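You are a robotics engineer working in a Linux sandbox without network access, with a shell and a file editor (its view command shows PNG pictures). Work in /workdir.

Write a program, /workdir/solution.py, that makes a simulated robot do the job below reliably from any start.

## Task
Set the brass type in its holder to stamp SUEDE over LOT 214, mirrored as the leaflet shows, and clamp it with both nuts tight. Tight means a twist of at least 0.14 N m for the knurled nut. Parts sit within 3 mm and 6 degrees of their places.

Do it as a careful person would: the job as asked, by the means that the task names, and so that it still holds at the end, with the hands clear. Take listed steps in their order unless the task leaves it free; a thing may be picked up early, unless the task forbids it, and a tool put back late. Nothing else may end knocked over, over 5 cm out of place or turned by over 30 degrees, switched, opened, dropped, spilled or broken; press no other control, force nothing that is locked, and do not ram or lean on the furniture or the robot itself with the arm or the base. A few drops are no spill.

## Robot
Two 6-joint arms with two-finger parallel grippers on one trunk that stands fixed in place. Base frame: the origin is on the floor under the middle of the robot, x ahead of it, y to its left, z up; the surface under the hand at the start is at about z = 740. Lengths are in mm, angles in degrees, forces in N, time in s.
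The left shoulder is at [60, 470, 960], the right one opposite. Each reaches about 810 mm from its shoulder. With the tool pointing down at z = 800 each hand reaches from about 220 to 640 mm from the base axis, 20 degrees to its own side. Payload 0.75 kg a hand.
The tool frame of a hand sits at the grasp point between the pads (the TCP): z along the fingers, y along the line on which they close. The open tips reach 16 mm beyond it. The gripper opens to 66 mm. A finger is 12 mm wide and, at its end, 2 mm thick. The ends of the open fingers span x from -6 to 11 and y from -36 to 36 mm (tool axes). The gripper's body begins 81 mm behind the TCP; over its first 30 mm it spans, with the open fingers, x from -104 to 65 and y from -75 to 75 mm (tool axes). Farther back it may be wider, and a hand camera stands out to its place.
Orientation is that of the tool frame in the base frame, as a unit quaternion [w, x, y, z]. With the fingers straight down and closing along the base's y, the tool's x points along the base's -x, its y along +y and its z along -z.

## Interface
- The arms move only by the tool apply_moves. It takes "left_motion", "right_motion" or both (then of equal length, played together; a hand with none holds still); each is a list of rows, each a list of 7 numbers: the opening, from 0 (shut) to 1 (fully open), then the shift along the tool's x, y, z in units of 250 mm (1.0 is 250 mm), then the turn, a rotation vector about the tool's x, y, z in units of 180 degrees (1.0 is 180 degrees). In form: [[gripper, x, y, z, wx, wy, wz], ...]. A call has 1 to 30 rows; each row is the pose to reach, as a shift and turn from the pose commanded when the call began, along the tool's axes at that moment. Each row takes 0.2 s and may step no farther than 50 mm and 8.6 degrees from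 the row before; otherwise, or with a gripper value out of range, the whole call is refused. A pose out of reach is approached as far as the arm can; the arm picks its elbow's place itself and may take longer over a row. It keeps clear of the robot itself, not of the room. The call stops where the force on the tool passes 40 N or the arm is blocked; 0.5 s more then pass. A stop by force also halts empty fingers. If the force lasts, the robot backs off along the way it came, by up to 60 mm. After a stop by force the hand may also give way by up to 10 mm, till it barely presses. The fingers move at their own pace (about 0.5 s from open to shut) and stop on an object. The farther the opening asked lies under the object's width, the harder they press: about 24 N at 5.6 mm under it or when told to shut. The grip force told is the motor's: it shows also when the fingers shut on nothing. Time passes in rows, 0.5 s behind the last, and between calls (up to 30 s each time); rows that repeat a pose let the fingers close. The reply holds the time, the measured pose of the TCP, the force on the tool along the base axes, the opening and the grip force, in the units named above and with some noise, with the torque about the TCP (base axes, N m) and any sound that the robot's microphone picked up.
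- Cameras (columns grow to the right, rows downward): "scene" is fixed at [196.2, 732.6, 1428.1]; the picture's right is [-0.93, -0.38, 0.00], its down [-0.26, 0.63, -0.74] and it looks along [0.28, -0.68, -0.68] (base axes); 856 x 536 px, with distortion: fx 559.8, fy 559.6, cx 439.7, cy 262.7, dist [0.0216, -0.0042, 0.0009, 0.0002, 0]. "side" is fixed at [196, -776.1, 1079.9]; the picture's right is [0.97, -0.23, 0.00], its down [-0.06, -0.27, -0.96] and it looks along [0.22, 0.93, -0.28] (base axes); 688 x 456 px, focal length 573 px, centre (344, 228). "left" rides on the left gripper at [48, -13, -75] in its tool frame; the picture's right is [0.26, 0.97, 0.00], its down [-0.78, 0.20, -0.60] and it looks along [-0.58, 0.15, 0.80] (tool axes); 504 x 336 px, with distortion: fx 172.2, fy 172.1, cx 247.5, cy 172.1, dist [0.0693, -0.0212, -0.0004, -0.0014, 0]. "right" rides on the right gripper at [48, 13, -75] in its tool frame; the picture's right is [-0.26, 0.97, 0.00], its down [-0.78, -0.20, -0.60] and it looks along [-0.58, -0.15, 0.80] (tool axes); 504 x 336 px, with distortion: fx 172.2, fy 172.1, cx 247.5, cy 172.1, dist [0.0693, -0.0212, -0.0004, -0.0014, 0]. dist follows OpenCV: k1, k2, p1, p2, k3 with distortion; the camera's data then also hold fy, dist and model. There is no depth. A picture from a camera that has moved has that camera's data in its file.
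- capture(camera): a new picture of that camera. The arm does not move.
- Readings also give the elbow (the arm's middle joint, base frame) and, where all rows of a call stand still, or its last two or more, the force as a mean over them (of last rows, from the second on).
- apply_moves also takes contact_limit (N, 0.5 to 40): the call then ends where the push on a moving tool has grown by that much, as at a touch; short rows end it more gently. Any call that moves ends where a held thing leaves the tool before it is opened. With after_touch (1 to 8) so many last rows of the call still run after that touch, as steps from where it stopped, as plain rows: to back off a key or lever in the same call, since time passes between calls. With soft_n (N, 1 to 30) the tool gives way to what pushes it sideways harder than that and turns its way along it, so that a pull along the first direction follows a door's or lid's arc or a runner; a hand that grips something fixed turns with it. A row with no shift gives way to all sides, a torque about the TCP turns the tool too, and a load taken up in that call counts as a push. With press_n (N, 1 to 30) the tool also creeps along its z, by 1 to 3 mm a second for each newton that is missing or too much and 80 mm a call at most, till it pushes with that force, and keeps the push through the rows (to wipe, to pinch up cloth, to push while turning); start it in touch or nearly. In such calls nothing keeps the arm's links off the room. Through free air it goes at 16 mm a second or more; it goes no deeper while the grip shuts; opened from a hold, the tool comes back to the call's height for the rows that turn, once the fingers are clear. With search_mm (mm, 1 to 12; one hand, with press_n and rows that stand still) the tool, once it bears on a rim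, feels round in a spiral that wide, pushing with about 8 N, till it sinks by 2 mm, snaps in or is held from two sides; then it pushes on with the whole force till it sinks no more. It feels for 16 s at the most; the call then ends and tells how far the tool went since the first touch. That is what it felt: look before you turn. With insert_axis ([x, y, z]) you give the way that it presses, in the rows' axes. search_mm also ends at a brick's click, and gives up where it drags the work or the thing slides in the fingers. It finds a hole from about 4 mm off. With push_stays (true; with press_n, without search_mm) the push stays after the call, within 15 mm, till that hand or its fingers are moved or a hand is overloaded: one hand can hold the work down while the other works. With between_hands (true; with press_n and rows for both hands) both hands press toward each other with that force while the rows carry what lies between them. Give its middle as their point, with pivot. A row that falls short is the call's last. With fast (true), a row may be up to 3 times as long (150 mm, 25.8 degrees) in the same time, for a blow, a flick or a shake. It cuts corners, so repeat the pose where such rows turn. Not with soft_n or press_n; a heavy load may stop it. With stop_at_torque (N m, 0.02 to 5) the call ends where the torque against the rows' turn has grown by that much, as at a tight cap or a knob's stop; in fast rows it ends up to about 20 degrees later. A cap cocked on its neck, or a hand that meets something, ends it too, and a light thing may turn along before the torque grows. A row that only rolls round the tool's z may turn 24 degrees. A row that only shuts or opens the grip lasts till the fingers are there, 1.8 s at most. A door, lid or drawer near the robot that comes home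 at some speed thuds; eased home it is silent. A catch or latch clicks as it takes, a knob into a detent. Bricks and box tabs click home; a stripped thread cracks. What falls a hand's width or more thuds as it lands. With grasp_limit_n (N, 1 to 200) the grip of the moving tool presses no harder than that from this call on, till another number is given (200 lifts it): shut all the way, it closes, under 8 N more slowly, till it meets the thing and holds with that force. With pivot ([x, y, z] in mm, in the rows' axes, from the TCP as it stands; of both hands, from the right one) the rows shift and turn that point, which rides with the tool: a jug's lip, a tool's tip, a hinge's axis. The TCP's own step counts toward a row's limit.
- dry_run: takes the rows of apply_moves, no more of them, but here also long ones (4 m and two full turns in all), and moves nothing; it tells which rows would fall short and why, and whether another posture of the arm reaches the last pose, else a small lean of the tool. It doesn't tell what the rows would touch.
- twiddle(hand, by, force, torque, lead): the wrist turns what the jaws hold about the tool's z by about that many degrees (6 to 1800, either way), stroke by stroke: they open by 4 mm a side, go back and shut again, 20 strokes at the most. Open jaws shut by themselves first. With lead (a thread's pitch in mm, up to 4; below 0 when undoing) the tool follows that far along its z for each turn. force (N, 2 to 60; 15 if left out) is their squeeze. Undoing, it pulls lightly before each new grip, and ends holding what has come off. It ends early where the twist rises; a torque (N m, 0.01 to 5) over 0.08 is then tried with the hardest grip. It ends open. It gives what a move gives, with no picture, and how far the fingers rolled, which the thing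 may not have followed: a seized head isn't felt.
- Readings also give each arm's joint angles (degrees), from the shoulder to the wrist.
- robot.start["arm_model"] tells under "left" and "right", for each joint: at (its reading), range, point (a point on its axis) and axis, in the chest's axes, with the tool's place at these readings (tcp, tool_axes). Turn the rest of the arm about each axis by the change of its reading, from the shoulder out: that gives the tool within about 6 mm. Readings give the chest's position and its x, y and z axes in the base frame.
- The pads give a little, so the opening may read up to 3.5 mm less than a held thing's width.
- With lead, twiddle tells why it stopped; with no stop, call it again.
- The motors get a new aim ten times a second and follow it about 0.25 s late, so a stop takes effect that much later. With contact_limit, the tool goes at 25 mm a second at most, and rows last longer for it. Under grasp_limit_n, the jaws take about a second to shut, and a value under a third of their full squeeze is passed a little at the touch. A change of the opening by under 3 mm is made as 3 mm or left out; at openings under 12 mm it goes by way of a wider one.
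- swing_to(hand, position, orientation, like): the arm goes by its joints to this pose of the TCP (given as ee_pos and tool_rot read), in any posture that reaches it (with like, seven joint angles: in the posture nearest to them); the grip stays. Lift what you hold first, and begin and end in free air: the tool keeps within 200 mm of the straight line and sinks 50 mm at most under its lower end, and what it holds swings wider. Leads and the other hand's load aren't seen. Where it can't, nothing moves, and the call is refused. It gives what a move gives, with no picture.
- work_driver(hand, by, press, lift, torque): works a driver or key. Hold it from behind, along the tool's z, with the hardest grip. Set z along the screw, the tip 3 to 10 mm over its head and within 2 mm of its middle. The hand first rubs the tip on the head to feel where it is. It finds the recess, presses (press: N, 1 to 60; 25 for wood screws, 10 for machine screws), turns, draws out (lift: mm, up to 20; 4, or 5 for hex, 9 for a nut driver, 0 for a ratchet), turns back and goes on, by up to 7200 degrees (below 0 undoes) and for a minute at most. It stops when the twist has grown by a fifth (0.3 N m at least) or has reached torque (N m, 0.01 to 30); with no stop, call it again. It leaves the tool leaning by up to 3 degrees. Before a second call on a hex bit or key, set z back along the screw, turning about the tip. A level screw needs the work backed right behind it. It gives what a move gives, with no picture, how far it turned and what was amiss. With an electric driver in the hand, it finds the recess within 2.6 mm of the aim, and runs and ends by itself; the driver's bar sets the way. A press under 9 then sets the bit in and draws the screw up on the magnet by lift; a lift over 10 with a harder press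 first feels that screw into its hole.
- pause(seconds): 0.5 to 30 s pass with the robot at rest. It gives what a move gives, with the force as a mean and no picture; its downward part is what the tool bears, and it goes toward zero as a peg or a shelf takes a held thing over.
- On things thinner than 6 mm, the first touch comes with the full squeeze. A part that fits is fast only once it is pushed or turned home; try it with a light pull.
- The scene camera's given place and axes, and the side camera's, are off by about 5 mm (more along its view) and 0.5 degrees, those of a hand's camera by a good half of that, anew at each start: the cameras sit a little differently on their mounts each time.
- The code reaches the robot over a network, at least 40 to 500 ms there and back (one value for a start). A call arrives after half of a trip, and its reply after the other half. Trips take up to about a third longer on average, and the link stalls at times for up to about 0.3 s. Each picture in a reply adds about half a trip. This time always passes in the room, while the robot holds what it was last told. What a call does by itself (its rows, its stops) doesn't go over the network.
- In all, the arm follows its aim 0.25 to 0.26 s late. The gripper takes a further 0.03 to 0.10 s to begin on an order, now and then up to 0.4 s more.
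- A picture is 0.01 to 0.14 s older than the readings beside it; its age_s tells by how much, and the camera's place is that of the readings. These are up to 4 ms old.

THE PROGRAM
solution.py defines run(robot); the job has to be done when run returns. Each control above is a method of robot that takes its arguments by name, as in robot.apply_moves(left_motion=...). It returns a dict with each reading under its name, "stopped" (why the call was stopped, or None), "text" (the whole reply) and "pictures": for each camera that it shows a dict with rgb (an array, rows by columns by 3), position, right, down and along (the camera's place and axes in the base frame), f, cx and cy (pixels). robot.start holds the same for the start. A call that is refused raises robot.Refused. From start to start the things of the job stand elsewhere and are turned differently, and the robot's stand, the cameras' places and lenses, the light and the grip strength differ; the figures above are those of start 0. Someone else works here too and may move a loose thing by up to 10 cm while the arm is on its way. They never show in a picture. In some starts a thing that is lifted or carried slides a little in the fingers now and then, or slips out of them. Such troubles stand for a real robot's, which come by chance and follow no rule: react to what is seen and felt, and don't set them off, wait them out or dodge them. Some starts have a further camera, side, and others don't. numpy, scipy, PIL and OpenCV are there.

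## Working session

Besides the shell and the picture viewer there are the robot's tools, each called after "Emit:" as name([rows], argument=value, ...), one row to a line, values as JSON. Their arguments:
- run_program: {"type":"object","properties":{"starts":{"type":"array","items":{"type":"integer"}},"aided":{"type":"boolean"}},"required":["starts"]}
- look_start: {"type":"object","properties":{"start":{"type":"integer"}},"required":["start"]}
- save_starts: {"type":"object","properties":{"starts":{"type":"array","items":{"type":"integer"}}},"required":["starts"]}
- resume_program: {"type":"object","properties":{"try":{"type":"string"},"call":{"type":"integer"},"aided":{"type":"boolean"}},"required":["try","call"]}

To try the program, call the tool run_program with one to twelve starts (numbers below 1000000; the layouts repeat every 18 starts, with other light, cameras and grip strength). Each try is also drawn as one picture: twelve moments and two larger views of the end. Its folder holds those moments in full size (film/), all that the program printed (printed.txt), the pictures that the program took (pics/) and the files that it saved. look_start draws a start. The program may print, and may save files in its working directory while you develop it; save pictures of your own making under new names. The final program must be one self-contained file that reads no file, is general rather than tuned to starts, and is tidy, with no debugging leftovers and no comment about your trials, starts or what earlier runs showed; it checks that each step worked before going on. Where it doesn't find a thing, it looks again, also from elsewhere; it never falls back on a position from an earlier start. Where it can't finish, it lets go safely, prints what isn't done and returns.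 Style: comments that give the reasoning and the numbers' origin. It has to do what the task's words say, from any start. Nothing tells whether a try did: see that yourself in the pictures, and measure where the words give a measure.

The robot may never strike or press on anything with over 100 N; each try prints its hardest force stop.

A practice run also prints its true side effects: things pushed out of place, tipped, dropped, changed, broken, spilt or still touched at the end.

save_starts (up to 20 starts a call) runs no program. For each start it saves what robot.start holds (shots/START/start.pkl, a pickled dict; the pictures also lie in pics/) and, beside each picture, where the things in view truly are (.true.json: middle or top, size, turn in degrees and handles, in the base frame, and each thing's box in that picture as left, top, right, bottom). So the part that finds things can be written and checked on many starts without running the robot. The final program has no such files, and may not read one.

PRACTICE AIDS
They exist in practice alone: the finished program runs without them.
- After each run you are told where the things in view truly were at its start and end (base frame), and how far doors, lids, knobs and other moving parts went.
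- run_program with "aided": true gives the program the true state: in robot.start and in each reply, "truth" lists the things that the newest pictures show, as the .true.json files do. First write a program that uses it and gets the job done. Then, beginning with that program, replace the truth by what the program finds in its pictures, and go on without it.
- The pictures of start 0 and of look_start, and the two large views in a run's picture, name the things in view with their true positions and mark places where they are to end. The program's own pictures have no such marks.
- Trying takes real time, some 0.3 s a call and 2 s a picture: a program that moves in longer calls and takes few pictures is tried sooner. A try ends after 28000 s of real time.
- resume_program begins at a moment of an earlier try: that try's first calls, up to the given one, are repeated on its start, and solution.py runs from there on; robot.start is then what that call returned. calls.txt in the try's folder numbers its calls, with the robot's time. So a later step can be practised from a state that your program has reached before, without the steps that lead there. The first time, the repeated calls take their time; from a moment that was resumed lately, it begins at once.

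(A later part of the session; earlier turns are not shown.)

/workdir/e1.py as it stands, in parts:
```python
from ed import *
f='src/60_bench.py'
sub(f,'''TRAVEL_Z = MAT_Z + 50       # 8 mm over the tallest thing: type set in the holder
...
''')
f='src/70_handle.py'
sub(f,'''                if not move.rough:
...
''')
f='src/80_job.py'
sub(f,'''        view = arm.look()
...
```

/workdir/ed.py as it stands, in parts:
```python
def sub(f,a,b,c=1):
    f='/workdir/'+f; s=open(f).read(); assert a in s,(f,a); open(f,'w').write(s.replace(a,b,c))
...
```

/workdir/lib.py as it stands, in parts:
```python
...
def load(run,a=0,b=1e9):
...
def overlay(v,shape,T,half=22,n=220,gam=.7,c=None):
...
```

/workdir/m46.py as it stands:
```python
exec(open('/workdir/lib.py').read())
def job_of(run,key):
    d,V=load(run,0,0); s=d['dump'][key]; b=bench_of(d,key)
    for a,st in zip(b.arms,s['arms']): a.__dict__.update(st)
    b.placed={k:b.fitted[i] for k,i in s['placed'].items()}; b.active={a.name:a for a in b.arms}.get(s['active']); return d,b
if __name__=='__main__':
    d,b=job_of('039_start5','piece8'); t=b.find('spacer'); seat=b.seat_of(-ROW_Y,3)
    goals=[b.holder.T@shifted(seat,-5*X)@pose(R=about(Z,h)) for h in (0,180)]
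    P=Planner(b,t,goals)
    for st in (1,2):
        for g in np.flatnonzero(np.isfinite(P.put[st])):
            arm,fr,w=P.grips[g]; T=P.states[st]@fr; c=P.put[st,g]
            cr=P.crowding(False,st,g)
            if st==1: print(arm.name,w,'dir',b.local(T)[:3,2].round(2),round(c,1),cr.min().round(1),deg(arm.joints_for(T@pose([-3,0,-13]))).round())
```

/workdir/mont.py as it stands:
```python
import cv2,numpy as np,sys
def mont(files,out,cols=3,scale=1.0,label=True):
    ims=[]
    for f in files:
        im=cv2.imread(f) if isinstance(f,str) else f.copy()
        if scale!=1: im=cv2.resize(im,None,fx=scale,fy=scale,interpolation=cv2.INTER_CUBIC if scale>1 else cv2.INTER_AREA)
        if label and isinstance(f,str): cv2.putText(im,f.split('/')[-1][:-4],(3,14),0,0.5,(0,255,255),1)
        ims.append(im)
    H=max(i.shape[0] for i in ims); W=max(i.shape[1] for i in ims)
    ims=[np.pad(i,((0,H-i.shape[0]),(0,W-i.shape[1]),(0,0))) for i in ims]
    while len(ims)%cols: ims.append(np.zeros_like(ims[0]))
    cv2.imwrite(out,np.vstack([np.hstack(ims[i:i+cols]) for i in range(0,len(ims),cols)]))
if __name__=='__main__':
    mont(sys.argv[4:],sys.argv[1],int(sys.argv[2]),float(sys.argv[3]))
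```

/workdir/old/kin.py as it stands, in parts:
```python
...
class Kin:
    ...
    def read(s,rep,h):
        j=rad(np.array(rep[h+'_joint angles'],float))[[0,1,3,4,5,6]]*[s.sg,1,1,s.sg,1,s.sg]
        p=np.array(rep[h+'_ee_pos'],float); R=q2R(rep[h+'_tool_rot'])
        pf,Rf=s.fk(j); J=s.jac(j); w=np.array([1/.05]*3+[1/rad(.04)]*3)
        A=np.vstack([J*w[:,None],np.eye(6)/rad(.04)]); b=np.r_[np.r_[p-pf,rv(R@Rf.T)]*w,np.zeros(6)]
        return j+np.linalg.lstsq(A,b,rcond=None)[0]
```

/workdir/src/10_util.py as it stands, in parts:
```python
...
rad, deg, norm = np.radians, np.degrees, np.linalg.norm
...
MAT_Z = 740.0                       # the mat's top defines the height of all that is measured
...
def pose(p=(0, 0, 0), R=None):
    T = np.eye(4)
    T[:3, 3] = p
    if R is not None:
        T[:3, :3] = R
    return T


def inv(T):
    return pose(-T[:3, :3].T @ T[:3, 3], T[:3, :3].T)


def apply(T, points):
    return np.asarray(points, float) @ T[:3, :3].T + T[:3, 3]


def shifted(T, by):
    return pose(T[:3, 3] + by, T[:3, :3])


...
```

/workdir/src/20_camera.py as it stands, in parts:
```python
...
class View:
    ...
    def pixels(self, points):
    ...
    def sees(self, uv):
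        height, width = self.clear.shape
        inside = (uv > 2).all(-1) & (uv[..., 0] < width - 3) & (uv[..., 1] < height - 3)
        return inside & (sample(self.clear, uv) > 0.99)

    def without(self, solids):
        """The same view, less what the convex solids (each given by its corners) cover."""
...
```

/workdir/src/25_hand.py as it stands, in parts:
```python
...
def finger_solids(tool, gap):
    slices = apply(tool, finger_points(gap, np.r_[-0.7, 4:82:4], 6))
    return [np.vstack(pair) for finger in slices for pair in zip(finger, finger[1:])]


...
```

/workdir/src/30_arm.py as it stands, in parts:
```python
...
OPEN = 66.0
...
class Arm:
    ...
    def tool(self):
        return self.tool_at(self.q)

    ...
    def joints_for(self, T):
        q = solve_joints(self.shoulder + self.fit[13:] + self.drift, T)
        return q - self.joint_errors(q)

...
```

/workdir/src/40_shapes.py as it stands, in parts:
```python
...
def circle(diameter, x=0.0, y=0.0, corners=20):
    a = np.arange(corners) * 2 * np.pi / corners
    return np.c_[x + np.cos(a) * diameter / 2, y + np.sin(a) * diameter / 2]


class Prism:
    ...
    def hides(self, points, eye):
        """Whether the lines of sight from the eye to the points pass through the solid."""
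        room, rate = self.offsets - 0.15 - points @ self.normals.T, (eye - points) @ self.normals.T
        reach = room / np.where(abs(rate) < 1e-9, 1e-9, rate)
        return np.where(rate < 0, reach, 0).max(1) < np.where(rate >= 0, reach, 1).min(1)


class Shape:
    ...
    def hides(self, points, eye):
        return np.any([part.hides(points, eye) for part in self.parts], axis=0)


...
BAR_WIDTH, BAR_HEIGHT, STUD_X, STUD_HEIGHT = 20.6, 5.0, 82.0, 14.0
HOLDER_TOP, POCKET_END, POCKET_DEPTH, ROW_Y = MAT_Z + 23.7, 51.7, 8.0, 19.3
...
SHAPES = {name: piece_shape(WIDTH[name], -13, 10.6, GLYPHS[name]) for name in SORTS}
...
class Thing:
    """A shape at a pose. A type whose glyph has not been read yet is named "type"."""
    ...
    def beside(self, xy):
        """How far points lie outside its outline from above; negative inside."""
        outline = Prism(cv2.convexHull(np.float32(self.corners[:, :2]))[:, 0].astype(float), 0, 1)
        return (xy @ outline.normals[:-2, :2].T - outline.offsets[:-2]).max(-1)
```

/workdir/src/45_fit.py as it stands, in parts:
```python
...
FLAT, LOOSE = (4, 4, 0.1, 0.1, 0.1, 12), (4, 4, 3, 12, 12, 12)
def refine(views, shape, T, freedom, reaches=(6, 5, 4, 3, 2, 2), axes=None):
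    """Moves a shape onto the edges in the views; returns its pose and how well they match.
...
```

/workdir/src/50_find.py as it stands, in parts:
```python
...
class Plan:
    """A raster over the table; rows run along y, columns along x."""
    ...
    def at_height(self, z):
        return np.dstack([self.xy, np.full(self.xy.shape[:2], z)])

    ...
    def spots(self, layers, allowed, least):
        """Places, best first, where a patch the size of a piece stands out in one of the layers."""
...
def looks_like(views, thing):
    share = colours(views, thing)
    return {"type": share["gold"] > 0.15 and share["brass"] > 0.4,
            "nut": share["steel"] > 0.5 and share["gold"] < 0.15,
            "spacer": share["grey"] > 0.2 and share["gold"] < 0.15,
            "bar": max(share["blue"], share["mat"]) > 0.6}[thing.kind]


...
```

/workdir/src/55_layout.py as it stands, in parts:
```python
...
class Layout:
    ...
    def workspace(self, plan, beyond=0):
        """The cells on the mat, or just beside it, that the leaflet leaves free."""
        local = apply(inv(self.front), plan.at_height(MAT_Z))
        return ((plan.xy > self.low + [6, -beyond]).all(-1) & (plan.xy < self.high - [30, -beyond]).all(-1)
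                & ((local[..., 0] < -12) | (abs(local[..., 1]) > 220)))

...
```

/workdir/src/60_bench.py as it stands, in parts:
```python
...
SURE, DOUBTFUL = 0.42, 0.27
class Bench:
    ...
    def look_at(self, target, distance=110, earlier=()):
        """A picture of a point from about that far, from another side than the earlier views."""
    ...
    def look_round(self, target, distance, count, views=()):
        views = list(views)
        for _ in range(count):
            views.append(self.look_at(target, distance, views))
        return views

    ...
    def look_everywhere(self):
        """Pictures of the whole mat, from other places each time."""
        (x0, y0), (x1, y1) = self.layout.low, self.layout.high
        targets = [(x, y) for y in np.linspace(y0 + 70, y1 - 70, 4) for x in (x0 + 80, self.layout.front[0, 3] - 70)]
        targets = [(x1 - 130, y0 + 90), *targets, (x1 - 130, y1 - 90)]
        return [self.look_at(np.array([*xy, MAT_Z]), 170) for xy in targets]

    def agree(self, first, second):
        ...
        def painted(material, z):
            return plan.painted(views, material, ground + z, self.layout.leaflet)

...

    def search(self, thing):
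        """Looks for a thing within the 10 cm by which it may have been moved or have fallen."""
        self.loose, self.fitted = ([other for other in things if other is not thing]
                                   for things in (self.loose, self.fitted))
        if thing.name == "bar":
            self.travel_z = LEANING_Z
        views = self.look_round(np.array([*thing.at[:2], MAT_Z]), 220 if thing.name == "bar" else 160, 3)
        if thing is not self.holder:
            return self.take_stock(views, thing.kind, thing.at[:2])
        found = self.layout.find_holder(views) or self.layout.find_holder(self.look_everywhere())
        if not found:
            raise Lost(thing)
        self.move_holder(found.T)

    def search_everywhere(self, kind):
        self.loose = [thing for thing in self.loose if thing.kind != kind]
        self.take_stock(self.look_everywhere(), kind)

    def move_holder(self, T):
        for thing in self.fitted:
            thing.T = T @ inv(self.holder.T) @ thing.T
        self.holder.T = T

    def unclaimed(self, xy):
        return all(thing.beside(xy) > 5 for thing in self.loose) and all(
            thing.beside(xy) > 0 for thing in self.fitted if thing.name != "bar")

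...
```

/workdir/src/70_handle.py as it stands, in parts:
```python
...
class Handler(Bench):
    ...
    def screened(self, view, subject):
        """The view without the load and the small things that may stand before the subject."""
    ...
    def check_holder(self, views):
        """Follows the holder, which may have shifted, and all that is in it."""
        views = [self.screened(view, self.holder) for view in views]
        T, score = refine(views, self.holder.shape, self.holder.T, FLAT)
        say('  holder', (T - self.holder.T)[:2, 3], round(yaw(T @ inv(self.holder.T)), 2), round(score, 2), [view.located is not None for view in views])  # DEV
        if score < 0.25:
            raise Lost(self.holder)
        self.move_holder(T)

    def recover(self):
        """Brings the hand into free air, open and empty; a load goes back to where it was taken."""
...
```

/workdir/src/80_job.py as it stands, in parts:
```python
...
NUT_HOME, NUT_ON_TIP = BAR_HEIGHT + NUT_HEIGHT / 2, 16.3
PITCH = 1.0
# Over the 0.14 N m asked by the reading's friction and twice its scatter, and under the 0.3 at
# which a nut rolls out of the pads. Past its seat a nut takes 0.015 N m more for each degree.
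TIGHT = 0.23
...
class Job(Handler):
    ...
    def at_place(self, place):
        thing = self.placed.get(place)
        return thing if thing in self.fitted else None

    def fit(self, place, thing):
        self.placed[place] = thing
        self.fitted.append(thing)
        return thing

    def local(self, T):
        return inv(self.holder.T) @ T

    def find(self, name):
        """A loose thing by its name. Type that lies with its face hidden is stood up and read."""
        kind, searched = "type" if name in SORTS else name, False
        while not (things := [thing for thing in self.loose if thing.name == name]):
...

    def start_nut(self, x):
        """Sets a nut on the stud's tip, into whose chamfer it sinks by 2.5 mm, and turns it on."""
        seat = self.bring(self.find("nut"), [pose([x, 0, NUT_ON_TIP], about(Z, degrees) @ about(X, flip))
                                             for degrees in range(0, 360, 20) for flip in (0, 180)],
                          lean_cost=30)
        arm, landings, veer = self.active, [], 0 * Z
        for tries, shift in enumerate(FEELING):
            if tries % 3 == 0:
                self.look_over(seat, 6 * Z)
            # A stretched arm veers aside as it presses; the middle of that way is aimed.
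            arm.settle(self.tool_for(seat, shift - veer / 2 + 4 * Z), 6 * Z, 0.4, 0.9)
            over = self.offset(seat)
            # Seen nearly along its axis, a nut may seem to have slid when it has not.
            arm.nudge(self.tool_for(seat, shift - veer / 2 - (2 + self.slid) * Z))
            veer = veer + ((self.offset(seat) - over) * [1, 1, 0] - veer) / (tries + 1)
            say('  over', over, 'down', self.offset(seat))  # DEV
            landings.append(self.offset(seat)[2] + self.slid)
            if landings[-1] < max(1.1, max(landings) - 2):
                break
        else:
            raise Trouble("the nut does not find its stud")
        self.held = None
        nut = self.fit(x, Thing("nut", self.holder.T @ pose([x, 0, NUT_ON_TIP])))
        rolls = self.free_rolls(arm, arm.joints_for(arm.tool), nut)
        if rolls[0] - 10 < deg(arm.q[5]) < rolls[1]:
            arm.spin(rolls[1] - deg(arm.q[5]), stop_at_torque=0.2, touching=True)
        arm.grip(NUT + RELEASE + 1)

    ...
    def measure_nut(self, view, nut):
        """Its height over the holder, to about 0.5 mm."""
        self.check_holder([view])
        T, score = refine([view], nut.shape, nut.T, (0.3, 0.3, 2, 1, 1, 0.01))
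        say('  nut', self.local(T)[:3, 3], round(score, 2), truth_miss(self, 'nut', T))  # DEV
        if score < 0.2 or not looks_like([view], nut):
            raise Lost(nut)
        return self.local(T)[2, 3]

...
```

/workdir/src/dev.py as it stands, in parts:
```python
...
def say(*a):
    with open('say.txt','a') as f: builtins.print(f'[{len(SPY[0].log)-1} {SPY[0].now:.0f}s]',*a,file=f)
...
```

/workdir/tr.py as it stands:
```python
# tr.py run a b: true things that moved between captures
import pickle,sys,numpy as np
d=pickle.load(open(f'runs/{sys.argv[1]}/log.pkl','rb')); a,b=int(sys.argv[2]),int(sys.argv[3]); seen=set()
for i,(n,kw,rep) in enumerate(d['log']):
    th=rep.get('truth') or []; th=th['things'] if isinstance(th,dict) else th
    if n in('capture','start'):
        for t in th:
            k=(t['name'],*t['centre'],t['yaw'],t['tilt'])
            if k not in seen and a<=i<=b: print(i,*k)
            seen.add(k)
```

```bash
cd /workdir && awk -F'[][ ]' '$2>=655 && $2<=1100' runs/055_start55/say.txt | sed 's/  */ /g; s/np.float64//g; s/array//g' | cut -c1-130 | grep -v "holder \[" | head -110; python3 tr.py 055_start55 0 1100 | grep nut
```

```text
[657 1308s] twists [ 0.07 0.13 0.12 -0.02 0.13 0.12 0.1 0.09 0.15 0.23 0.25 0.25] 19.5
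[659 1310s] nut [82.06 -0.1 9.09] 0.56 true[-0.64 0.28 -1.34] yaw -82 tilt 0/0
[660 1311s] STEP tightening the second nut
[691 1374s] spot nut [323.06 115.89] None
[699 1394s] spot nut [361.06 179.89] ('nut', ([353.33, 173.29, 774.49]), 90, (0.29))
[708 1416s] spot nut [309.06 217.89] None
[717 1440s] spot nut [449.06 143.89] None
[726 1459s] spot nut [615.06 303.89] None
[734 1477s] spot nut [417.06 273.89] None
[743 1497s] spot nut [479.06 101.89] None
[751 1513s] spot nut [301.06 149.89] None
[753 1524s] confirm nut [ 1.5 -0.64 0.01] 0.2 False true[-5.31 15.53 5.5 ] yaw -3 tilt 90/0
[753 1524s] TROUBLE the nut is not where it was expected
[770 1560s] spot nut [325.06 191.89] None
[778 1581s] spot nut [323.06 125.89] None
[787 1600s] spot nut [357.06 181.89] None
[795 1616s] spot nut [353.33 173.29] None
[804 1637s] spot nut [391.06 83.89] None
[813 1660s] spot nut [461.06 135.89] None
[821 1680s] spot nut [405.06 281.89] None
[851 1742s] spot nut [339.06 167.89] None
[860 1759s] spot nut [341.06 153.89] None
[868 1774s] spot nut [331.06 211.89] None
[876 1791s] spot nut [319.06 115.89] None
[884 1809s] spot nut [451.06 107.89] None
[894 1836s] spot nut [445.06 69.89] None
[904 1862s] spot nut [303.06 97.89] None
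[913 1881s] spot nut [461.06 271.89] None
[913 1881s] TROUBLE no nut was found
[947 1953s] spot nut [445.06 71.89] None
[956 1973s] spot nut [321.06 179.89] None
[965 1993s] spot nut [467.06 113.89] None
[973 2010s] spot nut [493.06 87.89] None
[981 2024s] spot nut [461.06 101.89] None
[989 2043s] spot nut [449.06 143.89] None
[997 2061s] spot nut [319.06 121.89] None
[1006 2084s] spot nut [ 551.06 -250.11] None
[1006 2084s] TROUBLE no nut was found
[1037 2139s] spot nut [ 319.06 -242.11] ('nut', ([ 316.16, -244.73, 744.4 ]), 0, (0.62))
[1037 2139s] spot nut [331.06 207.89] False
[1037 2139s] spot nut [337.06 167.89] False
[1037 2139s] spot nut [471.06 99.89] False
[1037 2139s] spot nut [463.06 67.89] False
[1037 2139s] spot nut [317.06 123.89] False
[1037 2139s] spot nut [447.06 105.89] False
[1037 2139s] spot nut [317.06 515.89] False
[1040 2160s] confirm nut [ 0.84 0.69 -0.01] 0.73 True true[0.86 0.82 0.39] yaw 46 tilt 0/0
[1043 2167s] grasp nut right lean 0 width 22.0 gap 20.8 final False [-0.05 -0.19 0.45]
[1044 2167s] load nut [ 0.37 -0.04 0.01] [-0.08 0.02 0.01] 0.67 gap 20.8 true[ 0.45 0.46 -0.81] yaw 47 tilt 0/0
[1044 2167s] slant 100 1 0
[1047 2173s] slide [0.15 0.63 0.38 0.64 8.38 0.29] 0.63
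[1047 2173s] load nut [-0.01 -0.02 0.02] [-0.05 0.01 0.01] 0.63 gap 20.8 true[-0.53 -0.29 0.59] yaw 47 tilt 0/0
[1052 2180s] confirm nut [ 1.48 -0.52 -0. ] 0.76 True true[-0.14 0.15 0.5 ] yaw 46 tilt 0/0
[1056 2198s] confirm nut [-0.2 -0.04 0. ] 0.64 True true[-0.35 0.11 0.5 ] yaw 45 tilt 0/0
[1059 2205s] grasp nut left lean 8 width 22.0 gap 20.8 final True [ 0.49 0.83 -0.06]
[1060 2205s] load nut [0.43 0.01 0.04] [0.03 0.01 0. ] 0.65 gap 20.8 true[-0.14 -0.21 -0.45] yaw 45 tilt 0/0
[1060 2205s] slant 89 0.75 0
[1063 2211s] slide [1.49 0.58 1.61 0.57 1.74 0.57] 0.51
[1063 2211s] load nut [ 0.43 -0. 0.06] [ 0.02 -0. 0. ] 0.51 gap 20.8 true[ 0.3 0.23 -0.52] yaw 45 tilt 0/0
[1065 2214s] slide [0.59 0.4 0.71 0.4 0.83 0.4 ] 0.38
[1065 2214s] load nut [ 0.22 -0.01 0.03] [-0.01 0.01 0. ] 0.38 gap 20.8 true[0.69 0.31 0.03] yaw 45 tilt 0/0
[1070 2225s] over [-0.24 0.06 4.06] down [-0.35 0.3 -0.43]
[1077 2241s] nut [-82.01 -0.12 15.23] 0.64 true[-0.74 0.14 -1.17] yaw -75 tilt 0/0
[1080 2250s] stroke left lean 0 320 gap 19.5 [-0.17 0.31 11.43]
[1088 2262s] nut [-81.99 -0.07 14.32] 0.64 true[-0.74 0.07 -1.09] yaw 65 tilt 0/0
[1090 2267s] stroke left lean 0 320 gap 19.5 [ 0.34 0.4 10.43]
[1098 2279s] nut [-81.99 -0.07 13.44] 0.64 true[-0.72 0.08 -0.98] yaw 23 tilt 0/0
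0 knurled nut 367.0 413.0 744.0 -78.0 0
0 knurled nut 351.0 -139.0 744.0 171.0 0
50 knurled nut 334.0 -225.0 744.0 175.0 0
522 knurled nut 368.0 413.0 745.0 -78.0 0
525 knurled nut 336.0 173.0 799.0 58.0 0
527 knurled nut 336.0 172.0 785.0 57.0 0
537 knurled nut 335.0 172.0 779.0 130.0 0
547 knurled nut 335.0 172.0 778.0 174.0 0
557 knurled nut 335.0 172.0 777.0 -141.0 0
567 knurled nut 335.0 172.0 776.0 -96.0 0
577 knurled nut 335.0 172.0 775.0 -51.0 0
587 knurled nut 335.0 172.0 774.0 -6.0 0
659 knurled nut 336.0 172.0 774.0 61.0 0
1044 knurled nut 335.0 -225.0 745.0 175.0 0
1047 knurled nut 347.0 -36.0 799.0 -167.0 0
1052 knurled nut 348.0 -35.0 744.0 -167.0 0
1060 knurled nut 348.0 -35.0 745.0 -167.0 0
1063 knurled nut 490.0 114.0 803.0 -126.0 0
1065 knurled nut 488.0 114.0 787.0 -126.0 0
1075 knurled nut 489.0 114.0 780.0 -126.0 0
1088 knurled nut 489.0 114.0 779.0 -86.0 0
1098 knurled nut 489.0 114.0 778.0 -44.0 0
```

```bash
cd /workdir && awk -F'[][ ]' '$2<=150' runs/055_start55/say.txt | sed 's/  */ /g; s/np.float64//g; s/array//g' | cut -c1-120 | grep -v False; cat > m78.py <<'E'
exec(open('/workdir/m46.py').read().split("if __name__")[0])
run='055_start55'; d,b=job_of(run,'tightening the second nut'); L=b.layout; print(L.low,L.high,d['dump']['off'])
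P=np.array([316.2,-244.7,745]); ims=[]
for a,c in ((0,50),(660,683),(822,843),(914,939),(1007,1037)):
    V=load(run,a,c)[1]
    plan=Plan(L.low-[30,80],L.high+[0,80],2.0); free=L.workspace(plan,45)
    ground=np.where(b.holder.beside(plan.xy)<0,HOLDER_TOP,MAT_Z)
    fitted=[s for t in b.fitted if t.name!='bar' for s in t.solids]; W=[v.without(fitted) for v in V] if a else V
    lay=[plan.painted(W,'steel',ground+z,L.leaflet) for z in (7,17)]
    sp=[xy for xy in plan.spots(lay,free,.1) if b.unclaimed(xy)]
    print(a,len(V),[i for i,xy in enumerate(sp) if norm(xy-P[:2])<14],len(sp),[(v.call,round(norm(v.eye-P))) for v in V if v.sees(v.pixels([P]))[0]])
    im=cv2.cvtColor((255*lay[0]).astype(np.uint8),cv2.COLOR_GRAY2BGR)
    q=((P[:2]-plan.xy[0,0])/2).astype(int); cv2.circle(im,tuple(map(int,q)),12,(0,0,255),1)
    ims.append(im[:, :230])
    for v in V:
        if a in(0,660,822) and v.sees(v.pixels([P]))[0] and norm(v.eye-P)<300: crops=globals().setdefault('crops',[]); crops.append(overlay(v,None,pose(P),40,115))
top=np.hstack(ims); row=np.hstack(crops[:10]); row=np.pad(row,((0,0),(0,top.shape[1]-row.shape[1]),(0,0)))
cv2.imwrite('o.png',np.vstack([top,row]))
E
python3 m78.py
```

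```text
[0 0s] STEP finding the parts
[54 117s] spot nut [ 333.06 -158.11] None
[61 133s] spot nut [349.06 393.89] ('nut', ([349.09, 393.41, 744.5 ]), 0, (0.7))
[70 158s] spot nut [559.06 335.89] None
[78 175s] spot nut [669.06 367.89] None
[86 192s] spot nut [503.06 111.89] None
[95 218s] spot nut [331.06 289.89] None
[104 238s] spot nut [397.06 497.89] None
[114 270s] spot nut [345.06 -64.11] None
[124 295s] spot nut [483.06 65.89] None
[130 310s] spot type [399.06 517.89] ('type', ([399.18, 519.47, 747.33]), 90, (0.65))
[137 331s] spot type [525.06 -2.11] ('type', ([531.07, -1.15, 747.39]), 90, (0.66))
[142 344s] spot type [641.06 367.89] ('O', ([644.34, 367.95, 753.01]), 0, 0.97)
[148 363s] spot spacer [561.06 333.89] ('spacer', ([562.51, 334.49, 749.95]), 0, (0.57))
[148 363s] STEP setting the type
[148 363s] PIECE S
[ 293.06 -218.11] [763.06 519.89] [-17.86 -19.87   0.  ]
0 22 [] 47 [(19, 633), (24, 228), (26, 232), (28, 305), (30, 288), (40, 238), (47, 213)]
660 10 [] 36 []
822 10 [] 37 []
914 11 [] 36 []
1007 13 [0] 44 [(1012, 244), (1032, 136), (1034, 160), (1037, 146)]
```

View /workdir/o.png

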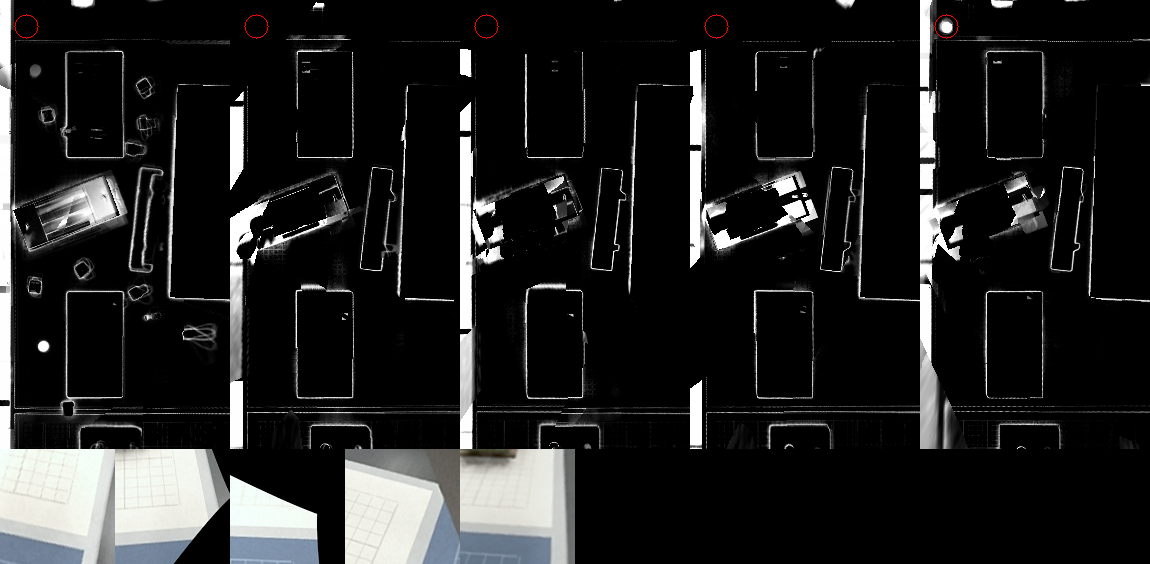

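```bash
cd /workdir && cat > m79.py <<'E'
exec(open('/workdir/lib.py').read())
def things(rep):
    th=rep.get('truth') or []
    return th['things'] if isinstance(th,dict) else th
for f in sorted(glob.glob('runs/0[3-9]*/log.pkl')):
    if int(f[5:8])<35: continue
    try: d=pickle.load(open(f,'rb')); D=d['dump']; s=D.get('setting the type') or D['state']; off=D['off']
    except Exception: continue
    lo,hi=s['layout']['low'],s['layout']['high']; seen=[]; out=[]; far=0
    first=next((i for i,l in enumerate(d['log']) if l[0]=='apply_moves' and min(m[0] for k,v in l[1].items() if 'motion' in k for m in v)==0),len(d['log']))
    for i,(n,kw,rep) in enumerate(d['log'][:first]):
        for t in things(rep):
            c=np.array(t['centre'])+off
            if all(norm(c-u)>4 for u in seen):
                seen.append(c); b=max(lo[1]-c[1],c[1]-hi[1]); 
                if b>0 or c[0]-lo[0]<20: out.append((i,t['name'][-4:],round(b),round(c[0]-lo[0])))
    print(f[5:-8],len(seen),out)
E
python3 m79.py
```

```text
035_start4 16 []
035_start7 17 []
036_start1 16 []
036_start2 16 []
036_start5 16 [(0, 'type', 26, 176)]
039_start0 16 [(0, ' nut', 5, 127)]
039_start17 17 []
039_start2 16 []
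039_start5 16 [(0, 'type', 26, 176)]
040_start21 16 []
040_start24 16 []
040_start26 16 []
040_start27 16 []
040_start28 16 []
040_start29 17 []
041_start18 16 [(0, 'type', -44, 20), (0, ' nut', 6, 127)]
041_start30 16 []
041_start31 16 []
041_start32 16 []
041_start33 16 [(0, 'type', 3, 239)]
041_start34 16 [(0, 'type', -256, 18)]
042_start1 16 [(0, 'type', 1, 106)]
042_start17 16 []
042_start3 16 []
042_start5 16 [(0, 'type', 24, 176)]
045_start10 16 []
045_start3 16 []
045_start6 16 []
045_start8 16 []
049_start3 16 []
050_start11 17 []
050_start12 17 []
050_start13 16 []
050_start9 16 []
051_start11 16 []
051_start14 16 []
051_start15 16 [(0, 'type', 2, 238)]
051_start16 16 [(0, 'type', -256, 18)]
051_start35 16 []
052_start3 16 []
052_start37 16 [(0, 'type', 0, 107)]
052_start38 17 []
052_start41 17 [(0, 'type', 27, 176)]
052_start6 16 []
054_start23 16 [(0, 'type', 25, 175)]
054_start36 16 [(0, ' nut', 6, 128)]
054_start39 16 []
054_start42 16 []
054_start53 17 []
055_start55 17 [(49, ' nut', 27, 23)]
055_start56 16 []
055_start62 16 []
055_start64 16 []
055_start67 17 [(55, ' nut', 12, 239)]
```

```bash
cd /workdir && cat ed.py && python3 - <<'E'
from ed import *
sub('src/60_bench.py','''        """Pictures of the whole mat, from other places each time."""
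        (x0, y0), (x1, y1) = self.layout.low, self.layout.high
        targets = [(x, y) for y in np.linspace(y0 + 70, y1 - 70, 4) for x in (x0 + 80, self.layout.front[0, 3] - 70)]
        targets = [(x1 - 130, y0 + 90), *targets, (x1 - 130, y1 - 90)]
        return [self.look_at(np.array([*xy, MAT_Z]), 170) for xy in targets]
''','''        """Goes across the table, taking pictures until all of it has been seen from near enough."""
        plan = Plan(self.layout.low + [10, -40], self.layout.high + [-90, 45], 20.0)
        unseen, views = plan.at_height(MAT_Z)[self.layout.workspace(plan, 45)], []
        while len(unseen):
            target = unseen[norm(unseen - unseen[0], axis=1) < 90].mean(0)
            view = self.look_at(target, 150)
            views.append(view)
            seen = (view.sees(view.pixels(unseen)) & (norm(unseen - view.eye, axis=1) < 300)
                    & ~self.layout.leaflet.hides(unseen, view.eye))
            seen[norm(unseen - target, axis=1).argmin()] = True     # some places no picture shows
            unseen = unseen[~seen]
        return views
''')
sub('src/70_handle.py','''        T, score = refine(views, self.holder.shape, self.holder.T, FLAT)
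''','''        T, score = refine(views, self.holder.shape, self.holder.T, FLAT)
        if abs(self.local(T)[0, 3]) > 1:
            # Few of its edges run crosswise, and a stronger one behind them may draw it lengthwise.
            stayed = refine(views, self.holder.shape, self.holder.T, (0.3, *FLAT[1:]), (3, 2, 2))
            if stayed[1] > score - 0.1:
                T, score = stayed
''')
sub('src/80_job.py','''    def local(self, T):
        return inv(self.holder.T) @ T

''','')
sub('src/60_bench.py','''    def move_holder(self, T):
''','''    def local(self, T):
        """A pose in the holder's axes."""
        return inv(self.holder.T) @ T

    def move_holder(self, T):
''')
E
cat > m80.py <<'E'
exec(open('/workdir/m46.py').read().split("if __name__")[0])
for run in ('055_start55','054_start53','054_start39','055_start56','055_start64','054_start42'):
    d,b=job_of(run,'tightening the second nut'); v0=load(run,0,30)[1][0]
    def travel(arm,T,o=None,ease=True): b.active=arm; arm.q=arm.joints_for(T)
    b.travel=travel
    for a in b.arms:
        def look(a=a):
            v=copy.copy(v0); v.clear=np.ones_like(v0.clear); v.T=a.tool@a.camera; return v.without(finger_solids(a.tool,OPEN))
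        a.look=look
    t0=time.time(); V=b.look_everywhere(); t1=time.time()-t0
    plan=Plan(b.layout.low-[30,80],b.layout.high+[0,80],5.0); P=plan.at_height(MAT_Z)[b.layout.workspace(plan,45)]
    near=np.min([np.where(v.sees(v.pixels(P))&~b.layout.leaflet.hides(P,v.eye),norm(P-v.eye,axis=1),999) for v in V],0)
    bad=P[near>330]
    print(run,len(V),round(t1,1),b.layout.low,b.layout.high,np.percentile(near,[50,90,99,100]).round(),len(bad),len(bad) and (bad.min(0),bad.max(0)))
E
python3 m80.py
```

```text
def sub(f,a,b,c=1):
    f='/workdir/'+f; s=open(f).read(); assert a in s,(f,a); open(f,'w').write(s.replace(a,b,c))
def cut(f,a,b,new):
    """replace from marker a up to (not including) marker b (None = end)"""
    f='/workdir/'+f; s=open(f).read(); i=s.index(a); j=len(s) if b is None else s.index(b,i); open(f,'w').write(s[:i]+new+s[j:])
055_start55 25 0.3 [ 293.06 -218.11] [763.06 519.89] [162. 195. 241. 684.] 1 (array([728.06, 561.89, 740.  ]), array([728.06, 561.89, 740.  ]))
054_start53 20 0.3 [ 343.49 -316.11] [813.49 417.89] [175. 227. 265. 999.] 50 (array([ 388.49, -261.11,  740.  ]), array([778.49, 308.89, 740.  ]))
054_start39 26 0.4 [ 292.81 -366.71] [762.81 369.29] [168. 215. 281. 999.] 79 (array([ 332.81, -311.71,  740.  ]), array([727.81, -36.71, 740.  ]))
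055_start56 20 0.3 [ 243.74 -317.58] [713.74 418.42] [174. 233. 287. 999.] 66 (array([ 653.74, -352.58,  740.  ]), array([ 678.74, -247.58,  740.  ]))
055_start64 16 0.2 [ 291.83 -268.52] [763.83 467.48] [177. 239. 435. 999.] 233 (array([471.83, 191.48, 740.  ]), array([731.83, 511.48, 740.  ]))
054_start42 21 0.3 [ 292.12 -316.39] [764.12 417.61] [170. 215. 268. 999.] 5 (array([ 712.12, -216.39,  740.  ]), array([732.12, 423.61, 740.  ]))
```

```bash
cd /workdir && python3 - <<'E'
from ed import *
sub('src/60_bench.py','plan = Plan(self.layout.low + [10, -40], self.layout.high + [-90, 45], 20.0)','plan = Plan(self.layout.low + [10, -40], self.layout.high + [-50, 45], 15.0)')
sub('src/60_bench.py','''            seen[norm(unseen - target, axis=1).argmin()] = True     # some places no picture shows
            unseen = unseen[~seen]
''','''            aside = norm(unseen - target, axis=1)
            unseen = unseen[~seen & (aside > aside.min() + 20)]     # also if no picture can show it
''')
E
python3 m80.py
```

```text
055_start55 24 0.4 [ 293.06 -218.11] [763.06 519.89] [165. 211. 256. 734.] 26 (array([ 303.06, -143.11,  740.  ]), array([728.06, 561.89, 740.  ]))
054_start53 21 0.3 [ 343.49 -316.11] [813.49 417.89] [174. 217. 256. 531.] 2 (array([ 398.49, -261.11,  740.  ]), array([ 403.49, -256.11,  740.  ]))
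054_start39 26 0.4 [ 292.81 -366.71] [762.81 369.29] [168. 200. 245. 428.] 8 (array([ 717.81, -396.71,  740.  ]), array([ 727.81, -381.71,  740.  ]))
055_start56 22 0.4 [ 243.74 -317.58] [713.74 418.42] [171. 211. 255. 304.] 0 0
055_start64 18 0.3 [ 291.83 -268.52] [763.83 467.48] [176. 223. 261. 999.] 4 (array([731.83, 321.48, 740.  ]), array([731.83, 336.48, 740.  ]))
054_start42 18 0.3 [ 292.12 -316.39] [764.12 417.61] [178. 225. 264. 999.] 1 (array([ 357.12, -226.39,  740.  ]), array([ 357.12, -226.39,  740.  ]))
```

```bash
cd /workdir && awk -F'[][ ]' '($2>=471 && $2<=680) || $2>=860' runs/055_start56/say.txt | sed 's/  */ /g; s/np.float64//g; s/array//g' | cut -c1-140 | grep -v "holder \[" | head -100; python3 tr.py 055_start56 470 900 | grep -E "nut|bar"
```

```text
[471 1030s] bar [ 81.75 0.67 3.2 -82.24 0.05 3.01] 0.52 true[ 0.44 1.25 -0.49] yaw 0 tilt 0/0
[471 1030s] STEP tightening the first nut
[474 1044s] confirm nut [-0.03 -0.17 0. ] 0.66 True true[-0.34 0.41 0.49] yaw 28 tilt 0/0
[477 1051s] grasp nut right lean 7 width 22.0 gap 20.7 final True [ 0.66 -0.27 0.56]
[478 1051s] load nut [ 0.33 -0.04 0.01] [-0.06 -0.01 -0. ] 0.57 gap 20.7 true[-0.08 0.29 -0.67] yaw 29 tilt 0/0
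[478 1051s] slant 75 1 0
[482 1065s] slide [4.06 0.43 4.27 0.44 4.48 0.43] 0.23
[482 1065s] load nut [0. 0.01 4.06] [ 0.02 -0. -0. ] 0.43 gap 19.1 true[1.21 1.45 2.4 ] yaw 9 tilt 0/7
[484 1068s] slide [0.18 0.39 0.39 0.39 0.61 0.38] 0.39
[484 1068s] load nut [0.03 0.01 0.01] [ 0. 0. -0.] 0.39 gap 19.1 true[1.26 0.77 2.47] yaw 9 tilt 0/7
[493 1088s] TROUBLE the right arm was stopped: stopped in row 4 (right hand): the held thing left the tool; the commanded pose is now the me
[511 1127s] spot nut [403.74 -47.58] ('nut', ([405.63, -46.79, 778.8 ]), 54, (0.28))
[521 1154s] spot nut [427.74 -17.58] None
[530 1176s] spot nut [365.74 64.42] None
[539 1199s] spot nut [405.24 -46.16] ('nut', ([404.85, -46.35, 779.95]), 41, (0.27))
[547 1214s] spot nut [359.74 -57.58] None
[557 1239s] spot nut [503.74 -21.58] None
[566 1259s] spot nut [ 415.74 -137.58] None
[568 1265s] confirm nut [-0.54 0.88 -0. ] 0.46 True true[ 0.11 0.25 -1.2 ] yaw -23 tilt 54/0
[571 1272s] grasp nut right lean 47 width 22.0 gap 21.4 final True [ 0.56 0.05 -0.07]
[572 1272s] load nut [ 0.63 0.01 -0.02] [ 0. -0.01 0.01] 0.37 gap 21.4 true[ 0.24 0.17 -1.26] yaw -22 tilt 54/0
[573 1274s] TROUBLE the right arm was stopped: stopped in row 4 (right hand): the force on the tool passed its limit at 40 N (the readings a
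[598 1320s] spot nut [419.74 -49.58] None
[606 1336s] spot nut [375.74 -57.58] None
[615 1358s] spot nut [353.74 14.42] None
[621 1370s] spot nut [407.82 -43.32] ('nut', ([417.82, -46.9 , 773.62]), 40, (0.5))
[621 1370s] spot nut [515.74 -97.58] False
[621 1370s] spot nut [463.74 -89.58] False
[626 1389s] confirm nut [ 0.06 -0.11 -0.04] 0.63 True true[-0.1 0.16 -0.42] yaw 34 tilt 40/41
[629 1396s] grasp nut right lean 17 width 22.0 gap 20.7 final False [0.17 0.22 0.02]
[630 1396s] load nut [0.08 0.01 0.04] [0.03 0.01 0.02] 0.66 gap 20.7 true[-0.87 0.5 -0.56] yaw 33 tilt 40/38
[633 1401s] slide [-0.24 0.66 0.42 0.65 2.58 0.52] 0.66
[633 1401s] load nut [-0.09 0.03 -0.01] [ 0.03 -0.01 0.01] 0.66 gap 20.7 true[ 0.11 -0.09 -0.86] yaw 27 tilt 7/6
[638 1409s] confirm nut [ 0.37 -0.31 0.01] 0.6 True true[-0.41 -0.11 0.51] yaw 27 tilt 0/0
[640 1414s] confirm nut [ 0.18 -0.15 -0. ] 0.7 True true[-0.23 -0.26 0.5 ] yaw 27 tilt 0/0
[643 1421s] grasp nut right lean 8 width 22.0 gap 20.7 final True [ 0.58 -0.26 0.45]
[644 1421s] load nut [0.12 0.01 0.03] [-0.01 0.04 0. ] 0.5 gap 20.7 true[-0.12 0.57 -0.49] yaw 27 tilt 0/0
[647 1426s] slide [1.42 0.56 1.56 0.56 1.65 0.55] 0.49
[647 1426s] load nut [0.42 0.01 0.05] [-0.01 -0.01 0. ] 0.49 gap 20.7 true[-0.51 0.25 -0.17] yaw 28 tilt 0/0
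[649 1428s] slide [0.71 0.4 0.85 0.4 7.62 0.27] 0.41
[649 1428s] load nut [-0.07 -0. 0.04] [-0.04 0. -0.01] 0.41 gap 20.7 true[ 0.2 0.14 -0.75] yaw 27 tilt 0/0
[653 1437s] over [ 0.26 -0.14 3.6 ] down [-0.86 0.82 2.24]
[655 1441s] over [ 1.52 -0.48 3.67] down [ 1.01 -0. 2.65]
[659 1449s] over [-0.11 0.14 3.85] down [-0.63 -0.04 0.08]
[665 1457s] nut [82.2 -0.09 15.33] 0.58 true[-0.23 0.78 -1.17] yaw -71 tilt 0/0
[668 1466s] stroke right lean 0 320 gap 20.7 [-1.06 0.24 11.83]
[676 1478s] nut [82.17 -0.07 14.38] 0.61 true[-0.18 0.83 -1.1 ] yaw 70 tilt 0/0
[678 1484s] stroke right lean 0 320 gap 20.3 [-0.52 -0.17 10.67]
[860 1772s] stroke left lean 0 320 gap 19.5 [ 0.37 -0.37 8.51]
[868 1785s] nut [-82.07 -0.01 11.18] 0.43 true[0.32 0.56 0.45] yaw -86 tilt 0/0
[870 1791s] stroke left lean 0 320 gap 19.5 [-0.16 -0.49 7.14]
[872 1795s] force stop stopped in row 7 (left hand): the torque grew by the amount asked; the commanded pose is now the measured one
[875 1799s] TROUBLE the left arm was stopped: stopped in row 1 (left hand): the held thing left the tool; the commanded pose is now the meas
[884 1817s] nut [-82.05 -0.01 10.26] 0.39 true[ 0.07 0.44 -0.48] yaw -51 tilt 0/0
[887 1826s] stroke left lean 0 320 gap 19.5 [0.49 0.06 7.4 ]
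[889 1828s] twists [0. 0. 0. 0.49 0.29] 20.3
[891 1830s] nut [-82.14 0.06 9.69] 0.43 true[ 0.24 0.42 -1.04] yaw -51 tilt 0/0
[895 1839s] END cpu 75 MB 561
478 knurled nut 312.0 36.0 745.0 11.0 0
482 knurled nut 423.0 -29.0 791.0 -36.0 7
484 knurled nut 422.0 -27.0 783.0 -36.0 7
498 knurled nut 423.0 -26.0 780.0 -35.0 0
586 knurled nut 436.0 -27.0 774.0 -30.0 41
630 knurled nut 437.0 -28.0 774.0 -29.0 38
633 knurled nut 465.0 -120.0 802.0 -27.0 6
638 knurled nut 465.0 -118.0 754.0 -27.0 0
644 knurled nut 465.0 -119.0 755.0 -27.0 0
647 knurled nut 425.0 -26.0 800.0 -15.0 0
649 knurled nut 423.0 -27.0 786.0 -15.0 0
663 knurled nut 423.0 -27.0 780.0 -16.0 0
676 knurled nut 423.0 -27.0 779.0 23.0 0
686 knurled nut 423.0 -27.0 778.0 54.0 0
696 knurled nut 423.0 -27.0 777.0 97.0 0
706 knurled nut 423.0 -27.0 776.0 141.0 0
716 knurled nut 423.0 -27.0 775.0 -174.0 0
740 knurled nut 423.0 -27.0 774.0 -131.0 0
783 clamp bar 420.0 55.0 767.0 -87.0 0
783 knurled nut 423.0 -27.0 774.0 -14.0 0
791 knurled nut 293.0 147.0 745.0 -79.0 0
794 knurled nut 416.0 138.0 799.0 155.0 0
796 knurled nut 417.0 137.0 786.0 154.0 0
807 knurled nut 415.0 137.0 779.0 88.0 0
818 knurled nut 415.0 137.0 779.0 134.0 0
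828 knurled nut 415.0 137.0 778.0 179.0 0
838 knurled nut 415.0 137.0 777.0 -136.0 0
848 knurled nut 415.0 137.0 776.0 -91.0 0
858 knurled nut 415.0 137.0 775.0 -46.0 0
868 knurled nut 415.0 137.0 774.0 -1.0 0
882 knurled nut 415.0 137.0 774.0 144.0 0
```

```bash
cd /workdir && cat > m81.py <<'E'
exec(open('/workdir/m46.py').read().split("if __name__")[0])
import re
def test(b,V,x):
    V=[b.screened(v,Thing('nut',b.holder.T@pose([x,0,NUT_ON_TIP]))) for v in V]
    T,s=max((refine(V,SHAPES['nut'],b.holder.T@pose([x,0,z]),(0.5,0.5,1.5,1,1,0.01),(4,3,2,2)) for z in (NUT_HOME,13,NUT_ON_TIP)),key=lambda f:f[1])
    return b.local(T)[:3,3].round(1),round(s,2),looks_like(V,Thing('nut',T))
d,b=job_of('055_start56','tightening the first nut'); b.loose=[]
V=load('055_start56',500,640)[1]
for a,c in ((503,511),(531,539),(590,598),(614,621)):
    W=[v for v in V if a<=v.call<=c]
    for k in (2,3): print(a,[v.call for v in W[:k]],test(b,W[:k],82))
d,b=job_of('055_start55','tightening the second nut'); b.loose=[]; b.fitted=[t for t in b.fitted if t.name!='nut']
V=load('055_start55',680,1006)[1]
for a,c,x in ((692,699,82),(844,851,82),(852,860,82),(949,956,82),(736,743,-82),(957,965,-82),(974,981,-82),(877,884,-82)):
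    W=[v for v in V if a<=v.call<=c][:3]; print('nut' if x>0 else 'bare',a,test(b,W,x))
for run in ('055_start62','055_start67','055_start64','054_start23','054_start36','054_start39','054_start42','054_start53'):
    d,b=job_of(run,'tightening the first nut'); c=d['dump']['tightening the first nut']['call']; b.loose=[]
    V=load(run,c-12,c)[1][-4:]
    for x in (82,-82):
        W=sorted(V,key=lambda v:norm(v.eye-apply(b.holder.T,x*X)))[:2]; print(run,'bare',test(b,W,x))
E
python3 m81.py
```

```text
503 [504, 506] (array([82.2, -0.2, 15.9]), np.float64(0.61), np.True_)
503 [504, 506, 508] (array([82.2, -0.2, 15.7]), np.float64(0.62), np.True_)
531 [532, 534] (array([82.2, -0.1, 16.2]), np.float64(0.57), np.True_)
531 [532, 534, 536] (array([82.2, -0.1, 16.1]), np.float64(0.56), np.True_)
590 [590, 592] (array([81.7, -0.6,  9.6]), np.float64(0.27), np.False_)
590 [590, 592, 594] (array([81.7, -0.6,  9.6]), np.float64(0.2), np.False_)
614 [615, 617] (array([82. , -0.1,  9.5]), np.float64(0.18), np.True_)
614 [615, 617, 619] (array([81.6, -0. ,  9.9]), np.float64(0.19), np.False_)
nut 692 (array([82.4, -0.1,  9.6]), np.float64(0.56), np.True_)
nut 844 (array([81.9,  0.1,  9.2]), np.float64(0.55), np.True_)
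nut 852 (array([82.1,  0.1,  8.8]), np.float64(0.54), np.True_)
nut 949 (array([81.8,  0.1,  9.4]), np.float64(0.62), np.True_)
bare 736 (array([-82.6,   0.1,   8.8]), np.float64(0.17), np.False_)
bare 957 (array([-82.6,   0.5,   8.2]), np.float64(0.19), np.False_)
bare 974 (array([-82. ,  -0. ,   8.8]), np.float64(0.16), np.False_)
bare 877 (array([-82.3,  -0.1,   8.3]), np.float64(0.18), np.False_)
055_start62 bare (array([82.2,  0.1,  7.9]), np.float64(0.23), np.False_)
055_start62 bare (array([-82.2,   0. ,   7.9]), np.float64(0.16), np.False_)
055_start67 bare (array([82. , -0.7,  8.3]), np.float64(0.18), np.False_)
055_start67 bare (array([-81.9,  -0.5,   8. ]), np.float64(0.16), np.False_)
055_start64 bare (array([81.9, -0. ,  7.6]), np.float64(0.16), np.False_)
055_start64 bare (array([-82.3,  -0. ,   7.4]), np.float64(0.16), np.False_)
054_start23 bare (array([82.4,  0.3,  9.8]), np.float64(0.23), np.False_)
054_start23 bare (array([-82.1,  -0.3,   7.6]), np.float64(0.23), np.False_)
054_start36 bare (array([82. ,  0.2,  8.5]), np.float64(0.14), np.False_)
054_start36 bare (array([-82.7,   0. ,   9.8]), np.float64(0.18), np.False_)
054_start39 bare (array([82.5, -0.6,  8.9]), np.float64(0.22), np.False_)
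054_start39 bare (array([-82. ,   0.7,   8. ]), np.float64(0.22), np.False_)
054_start42 bare (array([82.2,  0.1,  8.6]), np.float64(0.16), np.False_)
054_start42 bare (array([-81.8,  -0. ,   8.9]), np.float64(0.16), np.False_)
054_start53 bare (array([81.4, -0.4,  8.6]), np.float64(0.18), np.False_)
054_start53 bare (array([-82.1,   0.2,   8. ]), np.float64(0.21), np.False_)
```

```bash
cd /workdir && python3 - <<'E'
from ed import *
sub('src/80_job.py','''    def start_nut(self, x):
''','''    def search(self, thing):
        """A nut that was lost at a stud may well sit on it, and is then turned on from there."""
        where = self.local(thing.T)[:2, 3]
        x = np.copysign(STUD_X, where[0])
        if thing.name == "nut" and norm(where - [x, 0]) < 15 and self.at_place(x) in (None, thing):
            self.forget(thing)
            nut = Thing("nut", self.holder.T @ pose([x, 0, NUT_ON_TIP]))
            views = [self.screened(view, nut) for view in self.look_round(nut.at, 110, 3)]
            nut.T, score = max((refine(views, nut.shape, shifted(nut.T, -down * Z), ON_STUD, (4, 3, 2, 2))
                                for down in np.linspace(0, NUT_ON_TIP - NUT_HOME, 3)), key=lambda fit: fit[1])
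            say('  on stud?', self.local(nut.T)[:3, 3], round(score, 2))  # DEV
            if score > SURE and looks_like(views, nut):
                self.fit(x, nut)
                return
        super().search(thing)

    def start_nut(self, x):
''')
sub('src/80_job.py','''T, score = refine([view], nut.shape, nut.T, (0.3, 0.3, 2, 1, 1, 0.01))''','''T, score = refine([view], nut.shape, nut.T, ON_STUD)''')
sub('src/80_job.py','''PITCH = 1.0
''','''PITCH = 1.0
ON_STUD = (0.3, 0.3, 2, 1, 1, 0.01)             # how far a nut's pose there may be off
''')
sub('src/60_bench.py','''        self.loose, self.fitted = ([other for other in things if other is not thing]
                                   for things in (self.loose, self.fitted))
        if thing.name == "bar":''','''        self.forget(thing)
        if thing.name == "bar":''')
sub('src/60_bench.py','''    def search(self, thing):
''','''    def forget(self, thing):
        self.loose = [other for other in self.loose if other is not thing]
        self.fitted = [other for other in self.fitted if other is not thing]

    def search(self, thing):
''')
E
cat mkres.py exp30.py; sed -n 488,498p runs/055_start56/calls.txt | cut -c1-150
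```

```text
# mkres.py RUN key -> res.py with the embedded checkpoint
exec(open('/workdir/lib.py').read()); import base64,zlib
d,V=load(sys.argv[1],0,0); s=d['dump'][sys.argv[2]]
if isinstance(s,tuple):
    call,st,name,cmd,H=s; b=bench_of(dict(d,dump=dict(state=st)))
    for a in b.arms:
        a.take(d['log'][call][2]); a.forget_command()
        if a.name==name:
            v=[v for v in V if v.call<=call][-1]; a.command=cmd; a.opening=0; a.drift=(v.T@inv(a.camera)-a.tool_at(v.q))[:3,3]
    for a,bi in zip(b.arms,st['bias']): a.bias=bi
    s=dict(st,call=call,held=dict(name='nut',T=H,score=1),active=name,more={},arms=[{k:v for k,v in a.__dict__.items() if k not in('robot','reply')} for a in b.arms])
open('res.py','w').write(f"import base64,zlib\nSTATE=pickle.loads(zlib.decompress(base64.b64decode({base64.b64encode(zlib.compress(pickle.dumps(s)))!r})))\n"); print('call',s['call'])
def main(spy):
    b=restore(spy,STATE)
    for a in b.arms:
        if a is b.active: a.resync()
    steps=[("setting the type", b.set_type),("laying on the bar", lambda: b.insist(b.set_bar)),
           ("tightening the first nut", lambda: b.set_nut(STUD_X)),("tightening the second nut", lambda: b.set_nut(-STUD_X))]
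    for name,f in steps[FIRST:LAST]:
        say('STEP',name); checkpoint(b,name); f()
    b.insist(b.stand_back)
488 1077.1 s apply_moves
489 1079.4 s apply_moves
490 1081.7 s apply_moves
491 1084.0 s apply_moves
492 1086.4 s apply_moves
493 1088.0 s apply_moves
494 1089.7 s apply_moves
495 1091.4 s apply_moves
496 1092.3 s swing_to
497 1094.4 s apply_moves
498 1094.5 s capture
```

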